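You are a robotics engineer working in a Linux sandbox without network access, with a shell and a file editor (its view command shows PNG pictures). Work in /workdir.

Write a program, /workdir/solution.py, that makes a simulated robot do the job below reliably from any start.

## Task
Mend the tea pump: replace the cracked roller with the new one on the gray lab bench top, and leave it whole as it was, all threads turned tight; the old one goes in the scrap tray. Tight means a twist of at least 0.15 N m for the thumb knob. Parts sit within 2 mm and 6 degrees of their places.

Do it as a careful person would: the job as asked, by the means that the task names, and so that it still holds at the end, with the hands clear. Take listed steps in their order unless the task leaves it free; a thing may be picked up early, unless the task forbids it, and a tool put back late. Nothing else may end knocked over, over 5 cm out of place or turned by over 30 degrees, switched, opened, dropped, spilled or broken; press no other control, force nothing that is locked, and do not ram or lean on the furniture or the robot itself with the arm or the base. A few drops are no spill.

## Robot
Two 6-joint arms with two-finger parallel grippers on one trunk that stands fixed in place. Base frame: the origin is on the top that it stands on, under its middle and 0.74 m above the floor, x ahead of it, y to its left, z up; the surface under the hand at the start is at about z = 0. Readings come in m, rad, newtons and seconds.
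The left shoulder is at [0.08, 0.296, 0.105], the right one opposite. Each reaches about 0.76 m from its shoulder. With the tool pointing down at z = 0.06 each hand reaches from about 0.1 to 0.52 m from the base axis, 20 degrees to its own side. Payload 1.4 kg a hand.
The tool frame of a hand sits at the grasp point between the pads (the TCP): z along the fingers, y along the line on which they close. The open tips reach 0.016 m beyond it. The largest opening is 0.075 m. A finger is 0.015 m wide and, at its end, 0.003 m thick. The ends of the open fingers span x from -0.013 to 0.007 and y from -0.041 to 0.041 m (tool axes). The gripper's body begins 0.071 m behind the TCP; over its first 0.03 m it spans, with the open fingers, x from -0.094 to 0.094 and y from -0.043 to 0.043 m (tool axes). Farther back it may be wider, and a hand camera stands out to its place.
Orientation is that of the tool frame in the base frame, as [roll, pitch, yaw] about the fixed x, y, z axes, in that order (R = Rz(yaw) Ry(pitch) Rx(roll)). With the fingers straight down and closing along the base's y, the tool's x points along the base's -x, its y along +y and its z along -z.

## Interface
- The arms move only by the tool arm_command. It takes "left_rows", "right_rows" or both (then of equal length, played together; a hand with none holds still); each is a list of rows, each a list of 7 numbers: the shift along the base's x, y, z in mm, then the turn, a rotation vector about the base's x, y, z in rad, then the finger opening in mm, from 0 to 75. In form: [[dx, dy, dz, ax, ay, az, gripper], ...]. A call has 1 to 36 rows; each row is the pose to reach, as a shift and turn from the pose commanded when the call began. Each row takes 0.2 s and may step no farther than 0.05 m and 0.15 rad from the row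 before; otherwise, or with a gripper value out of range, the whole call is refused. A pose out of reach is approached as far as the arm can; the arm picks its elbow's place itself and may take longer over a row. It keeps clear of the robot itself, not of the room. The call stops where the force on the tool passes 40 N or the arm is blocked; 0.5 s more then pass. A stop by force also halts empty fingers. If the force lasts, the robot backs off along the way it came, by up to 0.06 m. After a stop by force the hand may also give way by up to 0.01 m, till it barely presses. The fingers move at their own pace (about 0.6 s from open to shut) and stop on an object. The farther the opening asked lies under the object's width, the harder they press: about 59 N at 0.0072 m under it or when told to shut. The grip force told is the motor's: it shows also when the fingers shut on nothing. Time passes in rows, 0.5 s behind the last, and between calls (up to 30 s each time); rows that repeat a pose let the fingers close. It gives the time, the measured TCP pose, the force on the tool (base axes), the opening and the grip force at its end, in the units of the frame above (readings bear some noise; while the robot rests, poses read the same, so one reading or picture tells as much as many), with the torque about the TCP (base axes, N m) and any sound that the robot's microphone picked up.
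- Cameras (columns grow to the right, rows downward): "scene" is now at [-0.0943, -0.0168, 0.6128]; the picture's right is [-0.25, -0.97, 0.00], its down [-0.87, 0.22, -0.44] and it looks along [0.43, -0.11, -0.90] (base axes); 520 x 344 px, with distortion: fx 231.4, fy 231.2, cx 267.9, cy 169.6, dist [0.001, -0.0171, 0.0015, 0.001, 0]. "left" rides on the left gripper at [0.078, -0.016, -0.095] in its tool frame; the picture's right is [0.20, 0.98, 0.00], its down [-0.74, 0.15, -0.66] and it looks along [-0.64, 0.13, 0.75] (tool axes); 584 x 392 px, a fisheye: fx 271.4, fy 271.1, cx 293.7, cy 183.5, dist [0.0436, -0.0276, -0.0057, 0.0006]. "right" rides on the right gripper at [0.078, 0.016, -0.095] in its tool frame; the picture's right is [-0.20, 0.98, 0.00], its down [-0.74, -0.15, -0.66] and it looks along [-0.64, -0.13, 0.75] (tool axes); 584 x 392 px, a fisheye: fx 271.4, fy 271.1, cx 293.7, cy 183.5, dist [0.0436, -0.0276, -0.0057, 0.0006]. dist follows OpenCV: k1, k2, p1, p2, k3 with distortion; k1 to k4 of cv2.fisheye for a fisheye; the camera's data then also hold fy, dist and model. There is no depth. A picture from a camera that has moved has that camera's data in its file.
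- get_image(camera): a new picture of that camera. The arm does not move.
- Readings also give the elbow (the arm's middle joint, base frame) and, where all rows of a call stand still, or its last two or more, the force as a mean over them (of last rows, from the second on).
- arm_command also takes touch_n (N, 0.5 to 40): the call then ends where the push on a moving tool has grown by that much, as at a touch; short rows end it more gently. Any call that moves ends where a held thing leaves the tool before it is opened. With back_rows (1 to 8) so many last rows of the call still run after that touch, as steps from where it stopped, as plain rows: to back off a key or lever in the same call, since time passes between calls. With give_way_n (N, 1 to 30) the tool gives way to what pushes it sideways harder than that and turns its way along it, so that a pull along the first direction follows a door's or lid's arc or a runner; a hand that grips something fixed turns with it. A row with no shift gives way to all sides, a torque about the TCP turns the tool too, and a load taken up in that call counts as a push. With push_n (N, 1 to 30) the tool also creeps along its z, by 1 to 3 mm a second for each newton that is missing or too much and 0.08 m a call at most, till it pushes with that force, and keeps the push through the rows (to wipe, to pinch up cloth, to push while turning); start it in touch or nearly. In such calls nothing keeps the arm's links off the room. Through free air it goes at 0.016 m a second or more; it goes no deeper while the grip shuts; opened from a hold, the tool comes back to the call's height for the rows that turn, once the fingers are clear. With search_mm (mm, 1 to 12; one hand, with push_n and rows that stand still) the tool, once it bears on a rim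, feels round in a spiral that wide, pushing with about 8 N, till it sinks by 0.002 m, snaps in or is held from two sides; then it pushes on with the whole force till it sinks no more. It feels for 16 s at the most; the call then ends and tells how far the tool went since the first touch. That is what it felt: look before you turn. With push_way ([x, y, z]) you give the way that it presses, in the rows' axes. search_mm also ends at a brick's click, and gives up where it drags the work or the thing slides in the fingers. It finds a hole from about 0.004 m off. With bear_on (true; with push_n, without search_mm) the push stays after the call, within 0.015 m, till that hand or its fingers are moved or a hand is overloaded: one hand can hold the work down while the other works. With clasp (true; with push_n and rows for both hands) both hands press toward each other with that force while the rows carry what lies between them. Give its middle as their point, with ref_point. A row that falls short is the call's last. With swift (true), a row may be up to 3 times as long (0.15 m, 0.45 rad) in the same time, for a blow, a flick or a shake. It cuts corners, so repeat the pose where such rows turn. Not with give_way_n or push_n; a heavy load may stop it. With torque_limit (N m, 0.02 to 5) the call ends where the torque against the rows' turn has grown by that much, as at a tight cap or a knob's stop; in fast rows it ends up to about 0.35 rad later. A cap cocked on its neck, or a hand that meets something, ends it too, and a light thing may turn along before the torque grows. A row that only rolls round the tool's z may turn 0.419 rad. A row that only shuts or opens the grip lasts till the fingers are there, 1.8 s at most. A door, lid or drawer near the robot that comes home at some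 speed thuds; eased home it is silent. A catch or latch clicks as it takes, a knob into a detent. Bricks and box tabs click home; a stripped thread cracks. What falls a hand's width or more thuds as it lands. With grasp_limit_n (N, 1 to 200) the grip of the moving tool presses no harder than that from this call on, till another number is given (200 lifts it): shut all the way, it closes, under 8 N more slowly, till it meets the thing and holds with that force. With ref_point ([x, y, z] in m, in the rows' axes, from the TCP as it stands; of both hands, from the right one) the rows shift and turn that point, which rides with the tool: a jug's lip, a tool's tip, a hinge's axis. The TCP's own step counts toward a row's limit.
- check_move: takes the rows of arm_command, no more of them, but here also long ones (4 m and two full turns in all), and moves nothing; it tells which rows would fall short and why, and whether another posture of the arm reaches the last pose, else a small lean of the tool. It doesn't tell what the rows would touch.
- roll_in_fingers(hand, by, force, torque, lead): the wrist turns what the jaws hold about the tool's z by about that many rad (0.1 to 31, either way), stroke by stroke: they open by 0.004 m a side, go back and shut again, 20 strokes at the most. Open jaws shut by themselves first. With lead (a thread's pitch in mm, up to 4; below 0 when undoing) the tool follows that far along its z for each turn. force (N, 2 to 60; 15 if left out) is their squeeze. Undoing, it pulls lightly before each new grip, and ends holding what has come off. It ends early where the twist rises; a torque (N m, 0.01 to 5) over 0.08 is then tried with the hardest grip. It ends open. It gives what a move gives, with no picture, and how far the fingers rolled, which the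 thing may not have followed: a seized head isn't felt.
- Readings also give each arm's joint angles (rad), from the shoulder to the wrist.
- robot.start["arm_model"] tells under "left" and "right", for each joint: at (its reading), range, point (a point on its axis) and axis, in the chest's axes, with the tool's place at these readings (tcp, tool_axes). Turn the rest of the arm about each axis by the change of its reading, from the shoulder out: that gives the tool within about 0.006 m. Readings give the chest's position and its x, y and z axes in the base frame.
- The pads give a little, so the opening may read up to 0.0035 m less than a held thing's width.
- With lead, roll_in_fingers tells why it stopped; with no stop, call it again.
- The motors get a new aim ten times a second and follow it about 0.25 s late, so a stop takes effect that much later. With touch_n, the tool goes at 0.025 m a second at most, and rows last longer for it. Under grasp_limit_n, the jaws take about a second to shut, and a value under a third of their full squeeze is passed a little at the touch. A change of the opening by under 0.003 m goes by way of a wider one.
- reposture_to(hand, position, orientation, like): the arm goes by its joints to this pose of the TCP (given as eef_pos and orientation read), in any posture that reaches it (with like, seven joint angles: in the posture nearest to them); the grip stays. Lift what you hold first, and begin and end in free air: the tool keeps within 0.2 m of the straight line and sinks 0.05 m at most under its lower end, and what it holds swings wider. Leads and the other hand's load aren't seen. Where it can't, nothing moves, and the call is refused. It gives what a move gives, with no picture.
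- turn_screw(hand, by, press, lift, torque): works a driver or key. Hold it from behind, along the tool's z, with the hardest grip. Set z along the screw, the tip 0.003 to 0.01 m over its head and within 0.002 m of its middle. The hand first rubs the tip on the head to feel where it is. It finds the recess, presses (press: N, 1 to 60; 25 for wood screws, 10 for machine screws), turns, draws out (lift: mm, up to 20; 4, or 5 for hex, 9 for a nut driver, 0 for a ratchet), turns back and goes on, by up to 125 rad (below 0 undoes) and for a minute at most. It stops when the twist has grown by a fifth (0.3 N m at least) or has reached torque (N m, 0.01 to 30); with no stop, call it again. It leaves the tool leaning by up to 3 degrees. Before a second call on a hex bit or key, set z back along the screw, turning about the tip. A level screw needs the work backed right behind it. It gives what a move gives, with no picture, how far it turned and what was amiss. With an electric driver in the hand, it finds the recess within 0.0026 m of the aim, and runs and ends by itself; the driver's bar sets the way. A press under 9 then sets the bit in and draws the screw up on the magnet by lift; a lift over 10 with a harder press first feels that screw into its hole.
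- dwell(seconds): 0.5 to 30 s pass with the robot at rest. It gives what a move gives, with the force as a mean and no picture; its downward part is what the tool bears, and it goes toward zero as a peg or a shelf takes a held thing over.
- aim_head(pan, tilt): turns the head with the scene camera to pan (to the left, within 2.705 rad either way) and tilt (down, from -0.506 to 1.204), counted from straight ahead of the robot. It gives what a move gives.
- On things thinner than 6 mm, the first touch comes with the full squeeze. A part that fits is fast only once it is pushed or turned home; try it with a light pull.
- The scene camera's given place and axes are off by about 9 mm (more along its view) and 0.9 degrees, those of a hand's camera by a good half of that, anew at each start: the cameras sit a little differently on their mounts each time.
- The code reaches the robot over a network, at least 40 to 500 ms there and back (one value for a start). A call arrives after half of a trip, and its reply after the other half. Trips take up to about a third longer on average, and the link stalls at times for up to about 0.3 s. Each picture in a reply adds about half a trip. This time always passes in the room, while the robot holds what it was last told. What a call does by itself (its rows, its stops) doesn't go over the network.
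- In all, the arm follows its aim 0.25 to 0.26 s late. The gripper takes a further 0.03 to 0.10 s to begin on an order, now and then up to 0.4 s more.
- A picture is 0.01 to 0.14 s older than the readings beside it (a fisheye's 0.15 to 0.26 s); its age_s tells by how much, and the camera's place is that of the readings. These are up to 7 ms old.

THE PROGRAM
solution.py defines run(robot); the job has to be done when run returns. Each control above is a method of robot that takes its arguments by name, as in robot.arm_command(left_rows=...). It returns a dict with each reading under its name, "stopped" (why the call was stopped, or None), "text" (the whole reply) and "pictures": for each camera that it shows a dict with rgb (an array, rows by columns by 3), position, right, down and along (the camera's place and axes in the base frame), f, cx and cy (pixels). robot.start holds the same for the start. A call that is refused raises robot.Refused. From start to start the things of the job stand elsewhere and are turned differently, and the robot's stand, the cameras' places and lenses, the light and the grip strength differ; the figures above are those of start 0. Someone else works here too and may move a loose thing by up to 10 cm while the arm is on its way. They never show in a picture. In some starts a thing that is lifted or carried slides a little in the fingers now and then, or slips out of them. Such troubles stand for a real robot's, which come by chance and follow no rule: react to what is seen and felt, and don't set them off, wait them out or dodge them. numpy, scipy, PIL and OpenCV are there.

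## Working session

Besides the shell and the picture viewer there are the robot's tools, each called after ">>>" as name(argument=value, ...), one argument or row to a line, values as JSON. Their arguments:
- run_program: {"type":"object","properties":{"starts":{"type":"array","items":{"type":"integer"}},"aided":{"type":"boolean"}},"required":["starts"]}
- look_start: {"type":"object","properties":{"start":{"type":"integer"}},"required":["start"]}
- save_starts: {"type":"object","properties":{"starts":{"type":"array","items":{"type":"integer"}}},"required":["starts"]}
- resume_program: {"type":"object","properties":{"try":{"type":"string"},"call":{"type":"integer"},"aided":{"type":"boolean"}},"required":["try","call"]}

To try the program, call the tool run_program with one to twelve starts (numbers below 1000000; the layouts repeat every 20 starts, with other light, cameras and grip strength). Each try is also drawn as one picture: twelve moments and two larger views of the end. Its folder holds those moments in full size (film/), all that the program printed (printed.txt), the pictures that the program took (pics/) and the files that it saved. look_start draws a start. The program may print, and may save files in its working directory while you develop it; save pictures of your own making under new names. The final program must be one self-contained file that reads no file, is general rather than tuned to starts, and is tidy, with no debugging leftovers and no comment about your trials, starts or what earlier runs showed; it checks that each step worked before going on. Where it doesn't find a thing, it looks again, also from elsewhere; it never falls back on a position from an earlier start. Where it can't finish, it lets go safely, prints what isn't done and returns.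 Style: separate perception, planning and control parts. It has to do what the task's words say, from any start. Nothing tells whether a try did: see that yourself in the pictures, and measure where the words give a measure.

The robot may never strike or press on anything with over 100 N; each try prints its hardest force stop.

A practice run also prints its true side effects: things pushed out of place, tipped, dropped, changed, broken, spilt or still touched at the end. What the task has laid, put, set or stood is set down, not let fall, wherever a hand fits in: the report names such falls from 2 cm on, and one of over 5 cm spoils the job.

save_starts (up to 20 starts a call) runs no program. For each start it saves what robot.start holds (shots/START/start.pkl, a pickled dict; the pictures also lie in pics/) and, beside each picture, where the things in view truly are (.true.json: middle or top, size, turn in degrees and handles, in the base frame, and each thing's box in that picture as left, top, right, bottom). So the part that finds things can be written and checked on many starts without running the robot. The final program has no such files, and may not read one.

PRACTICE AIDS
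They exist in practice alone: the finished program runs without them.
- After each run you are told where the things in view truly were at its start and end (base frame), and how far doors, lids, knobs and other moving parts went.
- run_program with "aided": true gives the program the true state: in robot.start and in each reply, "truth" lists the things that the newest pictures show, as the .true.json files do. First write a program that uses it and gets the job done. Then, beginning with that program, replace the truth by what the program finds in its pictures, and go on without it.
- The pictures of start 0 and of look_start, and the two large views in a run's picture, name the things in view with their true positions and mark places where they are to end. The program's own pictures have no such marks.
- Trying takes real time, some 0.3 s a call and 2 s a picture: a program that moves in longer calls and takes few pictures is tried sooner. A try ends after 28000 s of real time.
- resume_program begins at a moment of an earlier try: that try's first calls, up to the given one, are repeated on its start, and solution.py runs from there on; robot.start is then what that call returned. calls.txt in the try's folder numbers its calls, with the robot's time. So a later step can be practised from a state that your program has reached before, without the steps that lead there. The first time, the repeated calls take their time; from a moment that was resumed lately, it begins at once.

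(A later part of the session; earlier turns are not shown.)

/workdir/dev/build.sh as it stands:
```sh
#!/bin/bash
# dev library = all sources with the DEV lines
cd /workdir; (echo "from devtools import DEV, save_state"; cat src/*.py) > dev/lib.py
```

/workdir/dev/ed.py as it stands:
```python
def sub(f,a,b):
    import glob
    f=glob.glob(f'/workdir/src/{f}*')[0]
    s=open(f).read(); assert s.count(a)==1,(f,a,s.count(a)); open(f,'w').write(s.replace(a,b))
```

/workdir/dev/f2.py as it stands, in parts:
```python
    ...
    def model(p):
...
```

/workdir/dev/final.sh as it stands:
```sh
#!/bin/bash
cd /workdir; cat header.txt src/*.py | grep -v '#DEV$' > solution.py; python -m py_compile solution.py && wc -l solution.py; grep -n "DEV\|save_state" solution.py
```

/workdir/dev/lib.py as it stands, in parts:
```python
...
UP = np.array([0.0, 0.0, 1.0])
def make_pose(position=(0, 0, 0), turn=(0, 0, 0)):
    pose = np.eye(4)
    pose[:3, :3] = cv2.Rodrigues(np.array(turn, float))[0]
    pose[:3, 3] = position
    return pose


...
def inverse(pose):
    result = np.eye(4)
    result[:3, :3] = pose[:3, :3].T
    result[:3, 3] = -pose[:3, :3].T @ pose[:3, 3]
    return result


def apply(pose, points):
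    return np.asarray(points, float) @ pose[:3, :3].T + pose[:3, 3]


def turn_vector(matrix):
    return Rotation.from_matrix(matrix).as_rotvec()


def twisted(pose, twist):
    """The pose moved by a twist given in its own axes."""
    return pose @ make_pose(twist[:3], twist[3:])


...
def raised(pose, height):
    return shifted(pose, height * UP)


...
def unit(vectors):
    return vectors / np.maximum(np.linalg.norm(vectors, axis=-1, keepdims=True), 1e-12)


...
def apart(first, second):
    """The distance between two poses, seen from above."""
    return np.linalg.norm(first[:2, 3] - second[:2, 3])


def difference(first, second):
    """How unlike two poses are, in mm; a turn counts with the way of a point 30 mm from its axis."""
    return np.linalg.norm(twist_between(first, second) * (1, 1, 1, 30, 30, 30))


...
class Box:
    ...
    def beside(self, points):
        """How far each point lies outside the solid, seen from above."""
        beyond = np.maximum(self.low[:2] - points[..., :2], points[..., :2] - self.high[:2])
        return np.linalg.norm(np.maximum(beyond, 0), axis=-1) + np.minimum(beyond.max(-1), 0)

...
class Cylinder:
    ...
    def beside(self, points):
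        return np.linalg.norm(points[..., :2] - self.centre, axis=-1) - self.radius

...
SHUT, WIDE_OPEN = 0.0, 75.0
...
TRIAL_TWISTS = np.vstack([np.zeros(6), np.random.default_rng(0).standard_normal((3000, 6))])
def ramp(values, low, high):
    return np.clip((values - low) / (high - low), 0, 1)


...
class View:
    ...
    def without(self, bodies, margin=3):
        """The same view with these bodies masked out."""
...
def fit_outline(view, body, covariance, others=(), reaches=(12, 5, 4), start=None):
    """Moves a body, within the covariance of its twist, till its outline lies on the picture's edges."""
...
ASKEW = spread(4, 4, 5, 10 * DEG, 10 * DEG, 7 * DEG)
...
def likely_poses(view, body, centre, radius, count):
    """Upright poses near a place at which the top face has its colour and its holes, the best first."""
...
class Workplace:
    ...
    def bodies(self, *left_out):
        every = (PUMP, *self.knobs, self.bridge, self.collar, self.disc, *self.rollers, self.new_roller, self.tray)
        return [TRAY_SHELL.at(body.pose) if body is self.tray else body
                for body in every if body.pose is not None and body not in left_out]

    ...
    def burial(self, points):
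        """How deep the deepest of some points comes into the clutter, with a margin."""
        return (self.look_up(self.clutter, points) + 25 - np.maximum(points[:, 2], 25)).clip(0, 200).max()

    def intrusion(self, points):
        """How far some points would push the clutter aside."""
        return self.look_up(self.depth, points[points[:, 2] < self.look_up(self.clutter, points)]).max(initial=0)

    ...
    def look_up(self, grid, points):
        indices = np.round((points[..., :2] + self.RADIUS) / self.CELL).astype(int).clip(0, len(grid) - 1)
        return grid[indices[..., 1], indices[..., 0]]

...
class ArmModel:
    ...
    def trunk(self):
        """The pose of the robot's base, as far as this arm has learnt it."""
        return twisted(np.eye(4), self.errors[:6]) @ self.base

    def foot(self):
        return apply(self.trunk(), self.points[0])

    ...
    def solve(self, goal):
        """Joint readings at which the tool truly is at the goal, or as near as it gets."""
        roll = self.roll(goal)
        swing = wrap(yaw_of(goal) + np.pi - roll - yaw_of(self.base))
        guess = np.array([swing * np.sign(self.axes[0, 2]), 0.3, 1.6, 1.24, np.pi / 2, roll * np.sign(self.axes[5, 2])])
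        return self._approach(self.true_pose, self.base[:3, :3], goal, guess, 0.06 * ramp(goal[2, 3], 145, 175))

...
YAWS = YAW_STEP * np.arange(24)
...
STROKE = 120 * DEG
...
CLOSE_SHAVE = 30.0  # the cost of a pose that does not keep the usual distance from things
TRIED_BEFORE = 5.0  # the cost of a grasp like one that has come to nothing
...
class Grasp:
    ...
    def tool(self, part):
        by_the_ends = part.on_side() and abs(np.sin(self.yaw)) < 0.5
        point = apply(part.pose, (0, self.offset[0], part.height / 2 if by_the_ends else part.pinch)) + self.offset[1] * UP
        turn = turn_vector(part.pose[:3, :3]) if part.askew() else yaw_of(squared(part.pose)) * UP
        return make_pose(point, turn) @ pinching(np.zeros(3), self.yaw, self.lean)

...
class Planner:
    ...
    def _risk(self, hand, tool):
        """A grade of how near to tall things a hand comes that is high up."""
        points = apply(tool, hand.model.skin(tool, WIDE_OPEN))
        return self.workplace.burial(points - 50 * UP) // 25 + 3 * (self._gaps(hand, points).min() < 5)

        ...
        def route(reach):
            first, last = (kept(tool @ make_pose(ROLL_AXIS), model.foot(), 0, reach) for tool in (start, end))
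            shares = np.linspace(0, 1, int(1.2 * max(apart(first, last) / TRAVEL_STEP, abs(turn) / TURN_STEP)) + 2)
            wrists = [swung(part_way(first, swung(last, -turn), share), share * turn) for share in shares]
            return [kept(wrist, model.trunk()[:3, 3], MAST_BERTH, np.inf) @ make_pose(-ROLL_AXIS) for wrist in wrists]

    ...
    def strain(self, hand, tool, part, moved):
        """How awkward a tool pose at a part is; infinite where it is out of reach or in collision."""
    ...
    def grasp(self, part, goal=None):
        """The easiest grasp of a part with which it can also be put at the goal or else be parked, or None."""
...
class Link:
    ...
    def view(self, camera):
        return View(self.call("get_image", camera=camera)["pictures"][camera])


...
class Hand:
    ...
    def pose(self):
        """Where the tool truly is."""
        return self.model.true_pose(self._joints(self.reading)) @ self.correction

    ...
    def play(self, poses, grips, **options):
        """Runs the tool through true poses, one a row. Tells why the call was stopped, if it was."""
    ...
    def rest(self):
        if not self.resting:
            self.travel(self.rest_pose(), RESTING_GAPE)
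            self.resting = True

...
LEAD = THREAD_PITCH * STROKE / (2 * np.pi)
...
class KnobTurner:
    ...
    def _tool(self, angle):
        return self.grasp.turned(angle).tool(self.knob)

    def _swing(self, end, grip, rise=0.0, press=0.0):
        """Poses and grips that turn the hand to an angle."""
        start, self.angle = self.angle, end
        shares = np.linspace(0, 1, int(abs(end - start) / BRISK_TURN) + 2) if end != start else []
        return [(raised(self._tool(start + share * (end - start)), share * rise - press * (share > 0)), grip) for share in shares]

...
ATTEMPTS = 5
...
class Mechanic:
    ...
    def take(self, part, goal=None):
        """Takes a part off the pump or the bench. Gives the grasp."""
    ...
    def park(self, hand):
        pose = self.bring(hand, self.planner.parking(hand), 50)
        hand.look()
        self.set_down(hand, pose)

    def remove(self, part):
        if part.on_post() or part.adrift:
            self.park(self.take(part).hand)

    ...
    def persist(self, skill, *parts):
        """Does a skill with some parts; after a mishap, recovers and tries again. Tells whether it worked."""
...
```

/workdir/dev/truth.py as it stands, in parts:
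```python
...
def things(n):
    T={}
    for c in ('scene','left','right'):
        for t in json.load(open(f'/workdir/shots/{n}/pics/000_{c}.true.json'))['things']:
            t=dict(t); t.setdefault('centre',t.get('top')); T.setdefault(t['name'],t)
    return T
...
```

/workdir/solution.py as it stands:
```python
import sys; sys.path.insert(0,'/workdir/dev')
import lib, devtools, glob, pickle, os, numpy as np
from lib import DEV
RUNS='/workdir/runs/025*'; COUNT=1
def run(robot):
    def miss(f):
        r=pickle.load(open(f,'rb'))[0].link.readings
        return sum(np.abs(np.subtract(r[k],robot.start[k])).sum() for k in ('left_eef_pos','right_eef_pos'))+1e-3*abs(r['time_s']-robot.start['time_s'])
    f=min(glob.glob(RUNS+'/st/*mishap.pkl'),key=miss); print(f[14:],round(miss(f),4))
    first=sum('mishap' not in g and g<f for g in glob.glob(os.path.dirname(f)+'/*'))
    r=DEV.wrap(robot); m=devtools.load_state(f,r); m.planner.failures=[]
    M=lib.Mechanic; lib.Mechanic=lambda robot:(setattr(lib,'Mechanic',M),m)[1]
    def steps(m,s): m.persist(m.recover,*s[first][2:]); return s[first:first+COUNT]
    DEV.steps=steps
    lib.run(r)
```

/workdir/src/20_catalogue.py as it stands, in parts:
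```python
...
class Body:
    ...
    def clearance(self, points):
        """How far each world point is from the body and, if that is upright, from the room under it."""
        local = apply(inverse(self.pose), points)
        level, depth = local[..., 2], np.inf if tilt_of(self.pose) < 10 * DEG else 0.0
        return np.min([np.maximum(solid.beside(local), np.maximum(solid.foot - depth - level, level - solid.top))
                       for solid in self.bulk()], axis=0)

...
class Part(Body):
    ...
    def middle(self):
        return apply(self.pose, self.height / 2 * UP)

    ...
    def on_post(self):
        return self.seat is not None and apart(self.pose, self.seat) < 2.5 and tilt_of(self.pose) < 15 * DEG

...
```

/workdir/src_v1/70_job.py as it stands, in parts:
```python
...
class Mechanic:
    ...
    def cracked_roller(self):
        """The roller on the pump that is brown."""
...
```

```bash
cd /workdir; cat src/30_perception.py; cat dev/ed.py dev/driver_full.py dev/devtools.py
```

```text
# ======================================================================================
# Perception: pictures and the fitting of outlines
# ======================================================================================

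PROFILE_STEP = 0.5
TRIAL_TWISTS = np.vstack([np.zeros(6), np.random.default_rng(0).standard_normal((3000, 6))])


def ramp(values, low, high):
    return np.clip((values - low) / (high - low), 0, 1)


def sample(image, pixels):
    columns, rows = pixels[..., 0].astype(np.float32), pixels[..., 1].astype(np.float32)
    return cv2.remap(image.astype(np.float32, copy=False), columns, rows, cv2.INTER_LINEAR, borderMode=cv2.BORDER_REPLICATE)


class View:
    """One picture with its lens, the camera's pose and how well each pixel matches each colour."""

    def __init__(self, picture):
        self.rgb = np.asarray(picture["rgb"], np.float32)
        self.focal = np.array([picture["f"], picture.get("fy", picture["f"])])
        self.centre = np.array([picture["cx"], picture["cy"]])
        self.fisheye = picture.get("model") == "fisheye"
        self.distortion = np.array(picture.get("dist", np.zeros(5)), float)
        axes = np.array([picture["right"], picture["down"], picture["along"]]).T
        self.pose = make_pose(np.array(picture["position"]) * 1000, turn_vector(axes))
        self.usable = np.zeros(self.rgb.shape[:2], np.uint8)
        self.usable[3:-3, 3:-3] = 1
        if self.fisheye:
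            rows, columns = np.indices(self.usable.shape)
            self.usable[np.hypot(columns - self.centre[0], rows - self.centre[1]) > 1.04 * self.focal[0]] = 0
        self._classify_colours()
        self.fits, self.call = [], DEV.calls  #DEV

    def _classify_colours(self):
        """Colours are judged against the gray bench, which takes out cast and exposure."""
        logs = np.log(cv2.GaussianBlur(self.rgb, (0, 0), 0.8) + 8)
        bright = logs[::3, ::3].reshape(-1, 3)
        bright = bright[bright.max(1) < np.log(255)]
        bright = bright[bright[:, 1] > np.percentile(bright[:, 1], 90) - 0.6]
        tints = bright - bright[:, 1:2]
        cast = np.median(tints, 0)
        for _ in range(3):
            gap = np.abs(tints - cast).max(1)
            gray = gap <= max(0.05, np.percentile(gap, 20))
            cast = np.median(tints[gray], 0)
        logs = logs - cast
        self.light = logs.mean(2) - np.median(bright[gray, 1])
        self.warmth, self.redness = logs[..., 0] - logs[..., 2], logs[..., 0] - logs[..., 1]
        self.colours = {
            "blue": ramp(-self.warmth, 0.15, 0.5),
            "wood": ramp(self.warmth, 0.12, 0.35),
            "yellow": ramp(self.warmth - 1.5 * self.redness, 0.4, 0.8),
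            "red": ramp(self.redness - np.clip(self.warmth - self.redness, 0, 0.35), 0.18, 0.45),
            "black": ramp(-self.light, 0.0, 1.6) * ramp(np.abs(self.warmth), 0.45, 0.25),
        }

    def gray(self):
        return ramp(np.abs(self.warmth), 0.3, 0.15) * ramp(np.abs(self.redness), 0.2, 0.1)

    def match(self, colour):
        """How well each pixel matches the top face of a thing of that colour."""
        if colour in ("white", "metal"):
            levels = np.clip(80 * self.light + 180, 0, 255).astype(np.uint8)
            return ramp(levels - cv2.medianBlur(levels, 61).astype(np.float32), 3, 16) * self.gray()
        if colour == "brown":
            return ramp(self.redness, 0.12, 0.22) * (1 - self.colours["yellow"]) * (1 - self.colours["red"])
        if colour == "black":
            return ramp(self.colours["black"], 0.27, 0.54)
        return self.colours[colour]

    def bare(self):
        """Which pixels look like the bare bench: gray, neither dark nor patterned."""
        rough = cv2.morphologyEx(self.light.astype(np.float32), cv2.MORPH_GRADIENT, np.ones((3, 3)))
        return (self.gray() > 0.9) & (rough < 0.11) & (np.abs(self.light + 0.2) < 0.5) & (self.usable > 0)

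    def project(self, points):
        """Pixels of world points."""
        local = apply(inverse(self.pose), points)
        if self.fisheye:
            radius = np.maximum(np.hypot(local[..., 0], local[..., 1]), 1e-9)
            flat = local[..., :2] * (self._fisheye_radius(np.arctan2(radius, local[..., 2])) / radius)[..., None]
        else:
            k1, k2, p1, p2, k3 = self.distortion
            x, y = np.moveaxis(np.clip(local[..., :2] / np.maximum(local[..., 2:], 1e-3), -1.4, 1.4), -1, 0)
            square = x * x + y * y
            gain = 1 + square * (k1 + square * (k2 + square * k3))
            flat = np.stack([x * gain + 2 * p1 * x * y + p2 * (square + 2 * x * x),
                             y * gain + 2 * p2 * x * y + p1 * (square + 2 * y * y)], -1)
        return flat * self.focal + self.centre

    def _fisheye_radius(self, angle):
        return angle * np.polyval(np.r_[self.distortion[3::-1], 1], np.minimum(angle, 1.3) ** 2)

    def sees(self, points):
        return sample(self.usable, self.project(np.atleast_2d(points))[None])[0] > 0.5

    def hide(self, points, margin):
        """Marks the convex hull of world points as hidden."""
        hull = cv2.convexHull(np.round(self.project(points)).astype(np.int32))
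        cv2.fillConvexPoly(self.usable, hull, 0)
        cv2.polylines(self.usable, [hull], True, 0, 2 * margin + 1)

    def moved(self, move):
        view = copy.copy(self)
        view.pose = move @ self.pose
        return view

    def without(self, bodies, margin=3):
        """The same view with these bodies masked out."""
        view = copy.copy(self)
        view.usable = self.usable.copy()
        for body in bodies:
            for solid in body.bulk():
                view.hide(apply(body.pose, solid.corners()), margin)
        return view

    def hide_hand(self, tool, opening):
        for sign, piece in itertools.product((-1, 1), FINGER_PIECES):
            self.hide(apply(tool, on_finger(piece, sign, opening)), 2)
        self.hide(apply(tool, PALM), 4)


@dataclass
class Edges:
    """The visible outline of a body: points in its own axes, and how they lie in the picture."""

    points: np.ndarray
    pixels: np.ndarray
    normals: np.ndarray
    colours: np.ndarray
    index: np.ndarray


@dataclass
class Fit:
    pose: np.ndarray
    covariance: np.ndarray
    matched: int = 0
    traced: int = 0
    holes: float = 0.0  # the matched share of the holes' outlines

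    @property
    def support(self):
        return self.matched / max(self.traced, 1)

    @property
    def evidence(self):
        return self.matched - 1.5 * (self.traced - self.matched)


def cast_rays(bodies, eye, rays):
    """How far each ray runs to each solid, and the solids' colours; the bench comes last."""
    hits = []
    for body in bodies:
        into = inverse(body.pose)
        hits += [solid.distance(apply(into, eye), rays @ into[:3, :3].T) for solid in body.solids]
    colours = [solid.colour for body in bodies for solid in body.solids]
    return np.array(hits + [np.full(len(rays), 1e5)]), np.array(colours + ["bench"])


def trace(view, body, others):
    """The outline points of a body that are in sight and border on another colour."""
    eye = apply(inverse(body.pose), view.pose[:3, 3])
    outlines = [(number, solid.outline(eye)) for number, solid in enumerate(body.solids) if solid.traced]
    points, tangents, outward = (np.concatenate([outline[k] for _, outline in outlines]) for k in range(3))
    owner = np.concatenate([np.full(len(outline[0]), number) for number, outline in outlines])
    depth = np.linalg.norm(points - eye, axis=1)
    keep = np.ones(len(points), bool)
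    for side in (-2.0, 0.0, 2.5):
        rays = unit(points + outward * (side * depth / view.focal[0])[:, None] - eye)
        hits, colours = cast_rays((body, *others), view.pose[:3, 3], rays @ body.pose[:3, :3].T)
        hits[owner, np.arange(len(points))] = np.inf
        keep &= hits.min(0) > depth - 1 - 1.5 * abs(side)
    behind = colours[hits.argmin(0)]
    keep &= (behind != colours[owner]) & (behind != "steel") & view.sees(apply(body.pose, points))
    pixels = view.project(apply(body.pose, points))
    along = unit(view.project(apply(body.pose, points + 0.1 * tangents)) - pixels)
    normals = np.c_[-along[:, 1], along[:, 0]]
    normals *= np.sign((normals * (view.project(apply(body.pose, points + 0.1 * outward)) - pixels)).sum(1))[:, None]
    return Edges(points[keep], pixels[keep], normals[keep], colours[owner][keep], np.nonzero(keep)[0])


def edge_profiles(view, edges, steps):
    """Across each outline point: the picture's gradient, and how much it looks like that edge."""
    pixels = edges.pixels[:, None] + steps[None, :, None] * edges.normals[:, None]
    along = edges.normals[:, None, ::-1] * (1, -1)
    rgb = sum(sample(view.rgb, pixels + side * along) for side in (-1, 0, 1)) / 3
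    slope = ndimage.gaussian_filter1d(rgb, 0.7 / PROFILE_STEP, axis=1, order=1) / PROFILE_STEP
    gradient = np.linalg.norm(slope, axis=2)
    score = gradient / (gradient + 3 + 0.06 * rgb.mean(2))
    for colour in set(edges.colours) & set(view.colours):
        rows = edges.colours == colour
        match = sample(view.colours[colour], pixels[rows])
        fall = -ndimage.gaussian_filter1d(match, 1.5 / PROFILE_STEP, axis=1, order=1) / PROFILE_STEP
        score[rows] *= ramp(fall, 0.01, 0.1)
    return gradient, score * sample(view.usable, pixels)


def edge_jacobian(view, pose, edges):
    """Pixels that each outline point moves outward for a unit of each twist of the body."""
    columns = []
    for twist in np.diag([0.01] * 3 + [1e-4] * 3):
        moved = view.project(apply(twisted(pose, twist), edges.points))
        columns.append(((moved - edges.pixels) * edges.normals).sum(1) / twist.sum())
    return np.array(columns).T


def best_trial(score, jacobian, covariance, reach):
    """Of many twists drawn from the covariance, the one that puts most outline points on edges."""
    trials = TRIAL_TWISTS @ np.linalg.cholesky(covariance).T
    trials *= min(1.3, reach / 2.5 / np.std(trials[:200] @ jacobian.T))
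    smooth = ndimage.gaussian_filter1d(score, reach / 12 / PROFILE_STEP, axis=1)
    smooth[:, [0, -1]] = 0
    places = np.clip(np.round((trials @ jacobian.T + reach) / PROFILE_STEP).astype(int), 0, score.shape[1] - 1)
    return trials[smooth[np.arange(len(jacobian)), places].sum(1).argmax()]


def fit_outline(view, body, covariance, others=(), reaches=(12, 5, 4), start=None):
    """Moves a body, within the covariance of its twist, till its outline lies on the picture's edges."""
    prior = np.linalg.inv(covariance)
    result = Fit(body.pose if start is None else start, covariance)
    for reach in reaches:
        edges = trace(view, body.at(result.pose), others)
        if len(edges.points) < 8:
            return Fit(body.pose, covariance)
        steps = np.arange(-reach, reach + 0.01, PROFILE_STEP)
        gradient, score = edge_profiles(view, edges, steps)
        jacobian = edge_jacobian(view, result.pose, edges)
        twist = best_trial(score, jacobian, covariance, reach) if reach > 8 else np.zeros(6)
        left, middle, right = gradient[:, :-2], gradient[:, 1:-1], gradient[:, 2:]
        peaks = score[:, 1:-1] * ((middle >= right) & (middle > left))
        places = steps[1:-1] + PROFILE_STEP * np.clip(
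            0.5 * (left - right) / np.minimum(left - 2 * middle + right, -1e-6), -1, 1)
        rows, pull = np.arange(len(jacobian)), prior @ twist_between(result.pose, body.pose)
        for width in np.geomspace(reach / 4, max(reach / 12, 0.7), 6):
            gaps = (places - (jacobian @ twist)[:, None]) / width
            chosen = (peaks * np.exp(-gaps ** 2 / 4.5)).argmax(1)
            weights = peaks[rows, chosen] / (1 + gaps[rows, chosen] ** 2) ** 2
            information = (jacobian.T * weights) @ jacobian + prior
            twist = np.linalg.solve(information, (jacobian.T * weights) @ places[rows, chosen] + pull)
        matched, holes = weights > 0.15, edges.colours == "hole"
        result = Fit(twisted(result.pose, twist), np.linalg.inv(information), int(matched.sum()), len(rows),
                     matched[holes].sum() / max(holes.sum(), 1))
        result.debug = (edges, weights, places[rows, chosen] - jacobian @ twist, peaks[rows, chosen])  #DEV
    DEV.fit(view, body, result)  #DEV
    return result


def match_colours(view, bodies, covariance, scales=(1.0, 0.35, 0.12)):
    """A rough search: the move of the bodies that best lays their colours on the picture's, and its score."""
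    eye, move = view.pose[:3, 3], np.eye(4)
    for scale in scales:
        rays = unit(level_grid(move[:3, 3], 120, 7.0, 70).reshape(-1, 3) - eye)
        hits, colours = cast_rays([body.at(move @ body.pose) for body in bodies], eye, rays)
        points, colours = apply(inverse(move), eye + rays * hits.min(0)[:, None]), colours[hits.argmin(0)]
        trials = np.array([twisted(move, twist) for twist in scale * TRIAL_TWISTS[:1200] @ np.linalg.cholesky(covariance).T])
        scores = []
        for colour in (name for name in view.colours if (colours == name).sum() >= 6):
            moved = points[colours == colour] @ trials[:, :3, :3].transpose(0, 2, 1) + trials[:, None, :3, 3]
            scores.append(sample(view.match(colour) * view.usable, view.project(moved)).mean(1))
        scores = np.mean(scores, axis=0)
        move = trials[scores.argmax()]
    return move, scores.max()
def sub(f,a,b):
    import glob
    f=glob.glob(f'/workdir/src/{f}*')[0]
    s=open(f).read(); assert s.count(a)==1,(f,a,s.count(a)); open(f,'w').write(s.replace(a,b))
import sys; sys.path.insert(0,'/workdir/dev')
import lib
def run(robot):
    lib.run(lib.DEV.wrap(robot))
import numpy as np, cv2, os, pickle, sys
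from scipy.spatial.transform import Rotation
np.set_printoptions(suppress=True,linewidth=170,precision=2)
class Dev:
    def __init__(s): s.calls=0; s.pics=0; s.on=False; s.log=[]; s.n=0; s.quiet=False; s.t=0
    def tw(s,a,b):
        d=np.linalg.inv(a)@b; return np.r_[d[:3,3],np.degrees(Rotation.from_matrix(d[:3,:3]).as_rotvec())].round(2)
    def say(s,*a):
        if not s.quiet: print(f'[{s.calls}]',*[round(float(x),2) if isinstance(x,(float,np.floating)) else x for x in a],file=open('log.txt','a') if s.on else None)
    def fit(s,view,body,res):
        if not hasattr(view,'fits'): view.fits=[]; view.call=s.calls
        view.fits.append((res.debug[0].pixels,res.debug[1]))
        if s.on:
            os.makedirs('ov',exist_ok=True); cv2.imwrite(f'ov/{view.call:04d}.jpg',s.draw(view)[...,::-1],[1,92])
    def draw(s,view,crop=None,z=2):
        crop=crop or (0,0,view.rgb.shape[1],view.rgb.shape[0])
        im=cv2.resize(view.rgb[crop[1]:crop[3],crop[0]:crop[2]].astype(np.uint8),None,fx=z,fy=z,interpolation=cv2.INTER_CUBIC)
        for px,ws in getattr(view,'fits',[]):
            for u,w in zip(px,ws):
                p=((u+0.5-crop[:2])*z-0.5); cv2.circle(im,(int(round(p[0])),int(round(p[1]))),1,(0,255,0) if w>0.15 else (255,0,255),-1)
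        return im
    def true(s,body):
        if not hasattr(s,'truth') or not hasattr(s,'P'): return ''
        n={'new roller':'roller','bridge':'bearing bridge'}.get(body.name,body.name)
        c=[((np.array(t['centre'])*1000-s.P).round(0),t['yaw'],t['tilt']) for t in s.truth if t['name']==n and 'centre' in t]
        if not c: return 'unseen'
        c=min(c,key=lambda e:np.linalg.norm(e[0]-body.pose[:3,3])); return f'TRUE {c[0]} {c[1]} {c[2]}'
    def steps(s,m,steps): return steps
    def cpu(s):
        import time; t=time.process_time(); d=t-s.t; s.t=t; return f'cpu {d:.1f}'
    def keep(s,name,obj):
        if s.on: os.makedirs('st',exist_ok=True); pickle.dump(obj,open(f'st/{s.calls:04d}_{name}.pkl','wb'))
    def wrap(s,robot):
        s.on=True; s.calls=0; s.log=[]
        for t in robot.start.get('truth') or []:
            if t['name']=='bearing bridge' and not hasattr(s,'P'): s.P=np.array(t['centre'])*[1000,1000,0]
        class W:
            start=robot.start; Refused=robot.Refused
            def __getattr__(self,n):
                if n.startswith('__'): raise AttributeError(n)
                def f(**k):
                    r=getattr(robot,n)(**k); s.calls+=1
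                    os.makedirs('raw',exist_ok=True)
                    if r.get('pictures'): pickle.dump(r,open(f'raw/{s.calls:04d}.pkl','wb'))
                    else:
                        with open('raw/moves.pkl','ab') as o: pickle.dump((s.calls,n,k,r),o)
                    if r.get('truth'): s.truth=r['truth']
                    extra=[l for l in r['text'].split('\n') if not l.startswith(('time_s','left_','right_','chest','head pan','taken','left joints','right joints'))]
                    if extra: s.say('   TEXT',n,' | '.join(extra))
                    return r
                return f
        return W()
DEV=Dev()
def tile(ims,out,cols=2):
    while len(ims)%cols: ims=ims+[ims[0]*0]
    cv2.imwrite(out,np.vstack([np.hstack(ims[i:i+cols]) for i in range(0,len(ims),cols)])[...,::-1])
def save_state(m,name):
    r=m.link.robot; m.link.robot=None; rd=m.link.readings; m.link.readings={k:v for k,v in rd.items() if k!='pictures'}
    DEV.keep(name,(m,getattr(DEV,'P',None))); m.link.robot=r; m.link.readings=rd
def load_state(path,robot):
    m,P=pickle.load(open(path,'rb')); m.link.robot=robot
    if P is not None: DEV.P=P
    return m
```

```bash
cd /workdir/dev; python - <<'E'
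from ed import sub
sub('70','''    def remove(self, part):
        if part.on_post() or part.adrift:
            self.park(self.take(part).hand)
''','''    def remove(self, part):
        """Takes a part off the pump and sees to it that it stands on the bench."""
        for _ in range(ATTEMPTS):
            if part.on_post() or part.adrift:
                self.park(self.take(part).hand)
''')
E
bash final.sh; cd ..; python -m pyflakes solution.py 2>&1 | head; awk 'length>120' solution.py | wc -l; awk 'length>120 {print FILENAME": "FNR": "length}' solution.py | head -80
python - <<'E'
import ast,re,collections
s=open('/workdir/solution.py').read(); t=ast.parse(s)
names=collections.Counter(re.findall(r'[A-Za-z_]\w*',s))
for n in ast.walk(t):
    if isinstance(n,(ast.FunctionDef,ast.ClassDef)) and names[n.name]<2: print('unused def',n.name)
    if isinstance(n,ast.Name) and isinstance(n.ctx,ast.Store) and names[n.id]<2: print('unused name',n.id)
    if isinstance(n,ast.Attribute) and isinstance(n.ctx,ast.Store) and names[n.attr]<2: print('unused attr',n.attr)
for f in ast.walk(t):
    if isinstance(f,ast.FunctionDef):
        loads={n.id for n in ast.walk(f) if isinstance(n,ast.Name) and isinstance(n.ctx,ast.Load)}
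        stores={n.id for n in ast.walk(f) if isinstance(n,ast.Name) and isinstance(n.ctx,ast.Store)}|{a.arg for a in f.args.args}
        u=stores-loads-{'_','self'}
        if u: print(f.name,u)
E
```

```text
1957 solution.py
python3.13: No module named pyflakes
22
solution.py: 482: 124
solution.py: 723: 125
solution.py: 777: 121
solution.py: 780: 126
solution.py: 876: 124
solution.py: 882: 123
solution.py: 884: 126
solution.py: 1007: 127
solution.py: 1011: 122
solution.py: 1109: 123
solution.py: 1160: 125
solution.py: 1183: 128
solution.py: 1197: 126
solution.py: 1254: 125
solution.py: 1255: 124
solution.py: 1402: 133
solution.py: 1405: 123
solution.py: 1438: 127
solution.py: 1441: 125
solution.py: 1480: 126
solution.py: 1546: 130
solution.py: 1560: 123
unused def run
distance {'eye'}
distance {'eye'}
```

```bash
cd /workdir/dev; python - <<'E'
from ed import sub
sub('30','''    return cv2.remap(image.astype(np.float32, copy=False), columns, rows, cv2.INTER_LINEAR, borderMode=cv2.BORDER_REPLICATE)
''','''    image = image.astype(np.float32, copy=False)
    return cv2.remap(image, columns, rows, cv2.INTER_LINEAR, borderMode=cv2.BORDER_REPLICATE)
''')
sub('30','''        trials = np.array([twisted(move, twist) for twist in scale * TRIAL_TWISTS[:1200] @ np.linalg.cholesky(covariance).T])
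''','''        twists = scale * TRIAL_TWISTS[:1200] @ np.linalg.cholesky(covariance).T
        trials = np.array([twisted(move, twist) for twist in twists])
''')
sub('35','''    fit = fit_outline(view, part, covariance, others, (20, 10, 4, 3) if freedom is ASKEW and part.period else (10, 4, 3))
''','''    reaches = (20, 10, 4, 3) if freedom is ASKEW and part.period else (10, 4, 3)
    fit = fit_outline(view, part, covariance, others, reaches)
''')
sub('35','''        fit = max((fit_outline(view, guess, covariance, others, (6, 3)) for guess in turned), key=lambda trial: trial.matched)
''','''        trials = [fit_outline(view, guess, covariance, others, (6, 3)) for guess in turned]
        fit = max(trials, key=lambda trial: trial.matched)
''')
sub('35','''        return part.middle()[2] < self.tray.height and self.tray.clearance((*part.middle()[:2], self.tray.middle()[2])) < -6
''','''        x, y, z = part.middle()
        return z < self.tray.height and self.tray.clearance((x, y, self.tray.middle()[2])) < -6
''')
sub('35','''            others = [body for body in others if isinstance(body, Part) and body.solids[0].colour == part.solids[0].colour]
        poses = likely_poses(view.without(others, 1), part, centre, radius, 12)
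        return [pose for pose in poses if self.look_up(self.depth, pose[:3, 3]) < 10 - part.solids[0].beside(np.zeros(3))][:5]
''','''            others = [body for body in others if isinstance(body, Part) and body.solids[0].colour == face.colour]
        poses = likely_poses(view.without(others, 1), part, centre, radius, 12)
        half_width = -face.beside(np.zeros(3))
        return [pose for pose in poses if self.look_up(self.depth, pose[:3, 3]) < half_width + 10][:5]
''')
sub('35','''        others = self.bodies(part)
        if part.adrift:
''','''        others, face = self.bodies(part), part.solids[0]
        if part.adrift:
''')
sub('40','''            miss = np.r_[frame.T @ (goal[:3, 3] - pose[:3, 3]), frame.T @ turn_vector(goal[:3, :3] @ pose[:3, :3].T)] * weights
''','''            shift, turn = goal[:3, 3] - pose[:3, 3], turn_vector(goal[:3, :3] @ pose[:3, :3].T)
            miss = np.r_[frame.T @ shift, frame.T @ turn] * weights
''')
sub('40','''            for _ in range(3):
                step = np.linalg.solve(jacobian.T @ jacobian + (1e-3 + 0.02 * miss @ miss) * np.eye(6), jacobian.T @ miss)
''','''            damping = (1e-3 + 0.02 * miss @ miss) * np.eye(6)
            for _ in range(3):
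                step = np.linalg.solve(jacobian.T @ jacobian + damping, jacobian.T @ miss)
''')
sub('50','''        point = apply(part.pose, (0, self.offset[0], part.height / 2 if by_the_ends else part.pinch)) + self.offset[1] * UP
''','''        along, up = self.offset
        point = apply(part.pose, (0, along, part.height / 2 if by_the_ends else part.pinch)) + up * UP
''')
sub('50','''        return min(map(route, (np.inf, 380, 330, 280, 230)), key=lambda tools: max(self._risk(hand, tool) for tool in tools))
''','''        routes = [route(reach) for reach in (np.inf, 380, 330, 280, 230)]
        return min(routes, key=lambda tools: max(self._risk(hand, tool) for tool in tools))
''')
sub('50','''        crowding = 5 * ramp(gaps, 10, 0).mean() + 0.04 * self.workplace.burial(points) + 0.08 * self.workplace.intrusion(points)
        crowding += CLOSE_SHAVE - 3 * gaps.min() if gaps.min() < 0 else 0.0
        repeats = sum(ramp(difference(tool, failure), 30, 0) for failure in self.failures)
        return (crowding + TRIED_BEFORE''','''        crowding = 5 * ramp(gaps, 10, 0).mean() + (CLOSE_SHAVE - 3 * gaps.min() if gaps.min() < 0 else 0.0)
        clutter = 0.04 * self.workplace.burial(points) + 0.08 * self.workplace.intrusion(points)
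        repeats = sum(ramp(difference(tool, failure), 30, 0) for failure in self.failures)
        return (crowding + clutter + TRIED_BEFORE''')
sub('50','''        reach = np.linalg.norm(spots[:, :2] - hand.model.foot()[:2], axis=1)
        ahead, aside, _ = apply(inverse(hand.model.trunk()), spots).T
        clutter = self.workplace.look_up(self.workplace.clutter, spots + 100 * unit((spots - hand.model.foot()) * (1, 1, 0)))
        trouble = (np.linalg.norm(spots, axis=1) / 60 + 2 * ramp(np.abs(reach - 290), 50, 140) + 1.5 * ramp(ahead, 250, 400)
                   + 3 * ramp(np.hypot(ahead, aside), 200, 120) + 2 * ramp(clutter, 100, 200))
''','''        outward = (spots - hand.model.foot()) * (1, 1, 0)
        reach = np.linalg.norm(outward, axis=1)
        ahead, aside, _ = apply(inverse(hand.model.trunk()), spots).T
        clutter = self.workplace.look_up(self.workplace.clutter, spots + 100 * unit(outward))
        trouble = (np.linalg.norm(spots, axis=1) / 60 + 2 * ramp(np.abs(reach - 290), 50, 140)
                   + 1.5 * ramp(ahead, 250, 400) + 3 * ramp(np.hypot(ahead, aside), 200, 120)
                   + 2 * ramp(clutter, 100, 200))
''')
sub('60','''        return [round(float(value), 6) for value in (*(aim - self.aim)[:3, 3], *turn_vector(aim[:3, :3] @ self.aim[:3, :3].T), grip)]
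''','''        shift, turn = (aim - self.aim)[:3, 3], turn_vector(aim[:3, :3] @ self.aim[:3, :3].T)
        return [round(float(value), 6) for value in (*shift, *turn, grip)]
''')
sub('60','''"""Commands (aim, grip) steps and checks that the load is still held. Tells why they were stopped, if they were."""''','''"""Commands (aim, grip) steps and checks that the load is still held. Tells of a stop, if there was one."""''')
sub('60','''"""Moves straight through the goals, by at most step mm a row, and comes to rest. A new grip begins after the first."""''','''"""Moves straight through the goals, by at most step mm a row. A new grip begins after the first goal."""''')
sub('60','''        stopped = self.play(legs[0] + later, [self.grip] * len(legs[0]) + [self.grip if grip is None else grip] * len(later))
''','''        grips = [self.grip] * len(legs[0]) + [self.grip if grip is None else grip] * len(later)
        stopped = self.play(legs[0] + later, grips)
''')
sub('60','''        if min(apart(goal @ make_pose(-100 * UP), post) for post in (make_pose(self.model.foot()), self.model.trunk())) > 185:
''','''        wrist = goal @ make_pose(-100 * UP)
        if min(apart(wrist, make_pose(self.model.foot())), apart(wrist, self.model.trunk())) > 185:
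''')
sub('70','''        return [(raised(self._tool(start + share * (end - start)), share * rise - press * (share > 0)), grip) for share in shares]
''','''        return [(raised(self._tool(start + share * (end - start)), share * rise - press * (share > 0)), grip)
                for share in shares]
''')
sub('70','''            rows += self._swing(-way * STROKE / 2, self.knob.gape) + self._swing(way * STROKE / 2, SHUT, way * LEAD, press)
''','''            rows += self._swing(-way * STROKE / 2, self.knob.gape)
            rows += self._swing(way * STROKE / 2, SHUT, way * LEAD, press)
''')
sub('70','''            if "snap" in self.link.readings["text"] if part.snaps else part.pose[2, 3] < seat[2, 3] + 0.5:
                return
''','''            home = "snap" in self.link.readings["text"] if part.snaps else part.pose[2, 3] < seat[2, 3] + 0.5
            if home:
                return
''')
sub('70','''            undone.append(name)
            stuck = stuck or not mechanic.persist(mechanic.recover) or skill != mechanic.scrap or parts[0].on_post()
''','''            undone.append(name)
            pin_is_free = skill == mechanic.scrap and not things.cracked_roller.on_post()
            stuck = stuck or not (mechanic.persist(mechanic.recover) and pin_is_free)
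''')
sub('70','''            except Mishap as mishap:
''','''            except (Mishap, np.linalg.LinAlgError, cv2.error) as mishap:
''')
E
bash build.sh; bash final.sh; cd ..; awk 'length>120 {print FILENAME": "FNR": "length}' solution.py; tail -30 solution.py
```

```text
1976 solution.py
solution.py: 1207: 126
            part = hand.load
            if part:
                floor = floor_under(part.middle(), self.workplace.bodies(part))
                hand.move(raised(hand.pose(), floor - part.levels().min() - 2), step=4)
                hand.let_go(part)
        self.use(None)


# ======================================================================================
# The job
# ======================================================================================

def run(robot):
    mechanic = Mechanic(robot)
    things = mechanic.workplace
    stack = [*things.knobs, things.bridge, things.collar, things.disc]
    steps = [("finding the pump, the scrap tray and the new roller", mechanic.survey),
             *[(f"taking off the {part.name}", mechanic.remove, part) for part in stack],
             ("finding the cracked roller", mechanic.inspect_rollers),
             ("scrapping the cracked roller", mechanic.scrap, things.cracked_roller, things.tray),
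             *[(f"fitting the {part.name}", mechanic.fit, part) for part in (things.new_roller, *reversed(stack))]]
    undone, stuck = [], False
    for name, skill, *parts in steps:
        if stuck or not mechanic.persist(skill, *parts):
            undone.append(name)
            pin_is_free = skill == mechanic.scrap and not things.cracked_roller.on_post()
            stuck = stuck or not (mechanic.persist(mechanic.recover) and pin_is_free)
    if not mechanic.persist(mechanic.stand_down):
        undone.append("getting the hands clear")
    print(f"Not done: {'; '.join(undone)}." if undone else "The pump is mended.")
```

```bash
cd /workdir; sed -n 1200,1212p solution.py
```

```text
        """The strain of a grasp at each yaw; on a thread, the worst over a whole stroke."""
        allowed = np.ones(len(YAWS), bool)
        if isinstance(part.solids[0], Box):
            allowed = np.abs(np.sin(YAWS)) > 0.99
        elif part.on_side():
            allowed = (np.sin(YAWS) * np.sign(grasp.lean) if grasp.lean in STEEP_LEANS else np.cos(4 * YAWS)) > 0.99
        strains = np.full(len(YAWS), np.inf)
        strains[allowed] = [self.strain(grasp.hand, replace(grasp, yaw=yaw).tool(part), part, moved) for yaw in YAWS[allowed]]
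        if part.threaded and part.on_post():
            strains = ndimage.maximum_filter1d(strains, round(STROKE / YAW_STEP) + 1, mode="wrap")
        return strains

    @staticmethod
```

```bash
cd /workdir/dev; python - <<'E'
from ed import sub
sub('50','''        strains[allowed] = [self.strain(grasp.hand, replace(grasp, yaw=yaw).tool(part), part, moved) for yaw in YAWS[allowed]]
''','''        tools = [replace(grasp, yaw=yaw).tool(part) for yaw in YAWS[allowed]]
        strains[allowed] = [self.strain(grasp.hand, tool, part, moved) for tool in tools]
''')
E
bash build.sh; bash final.sh; cd ..; awk 'length>120 {print FILENAME": "FNR": "length}' solution.py
```

```text
1977 solution.py
```

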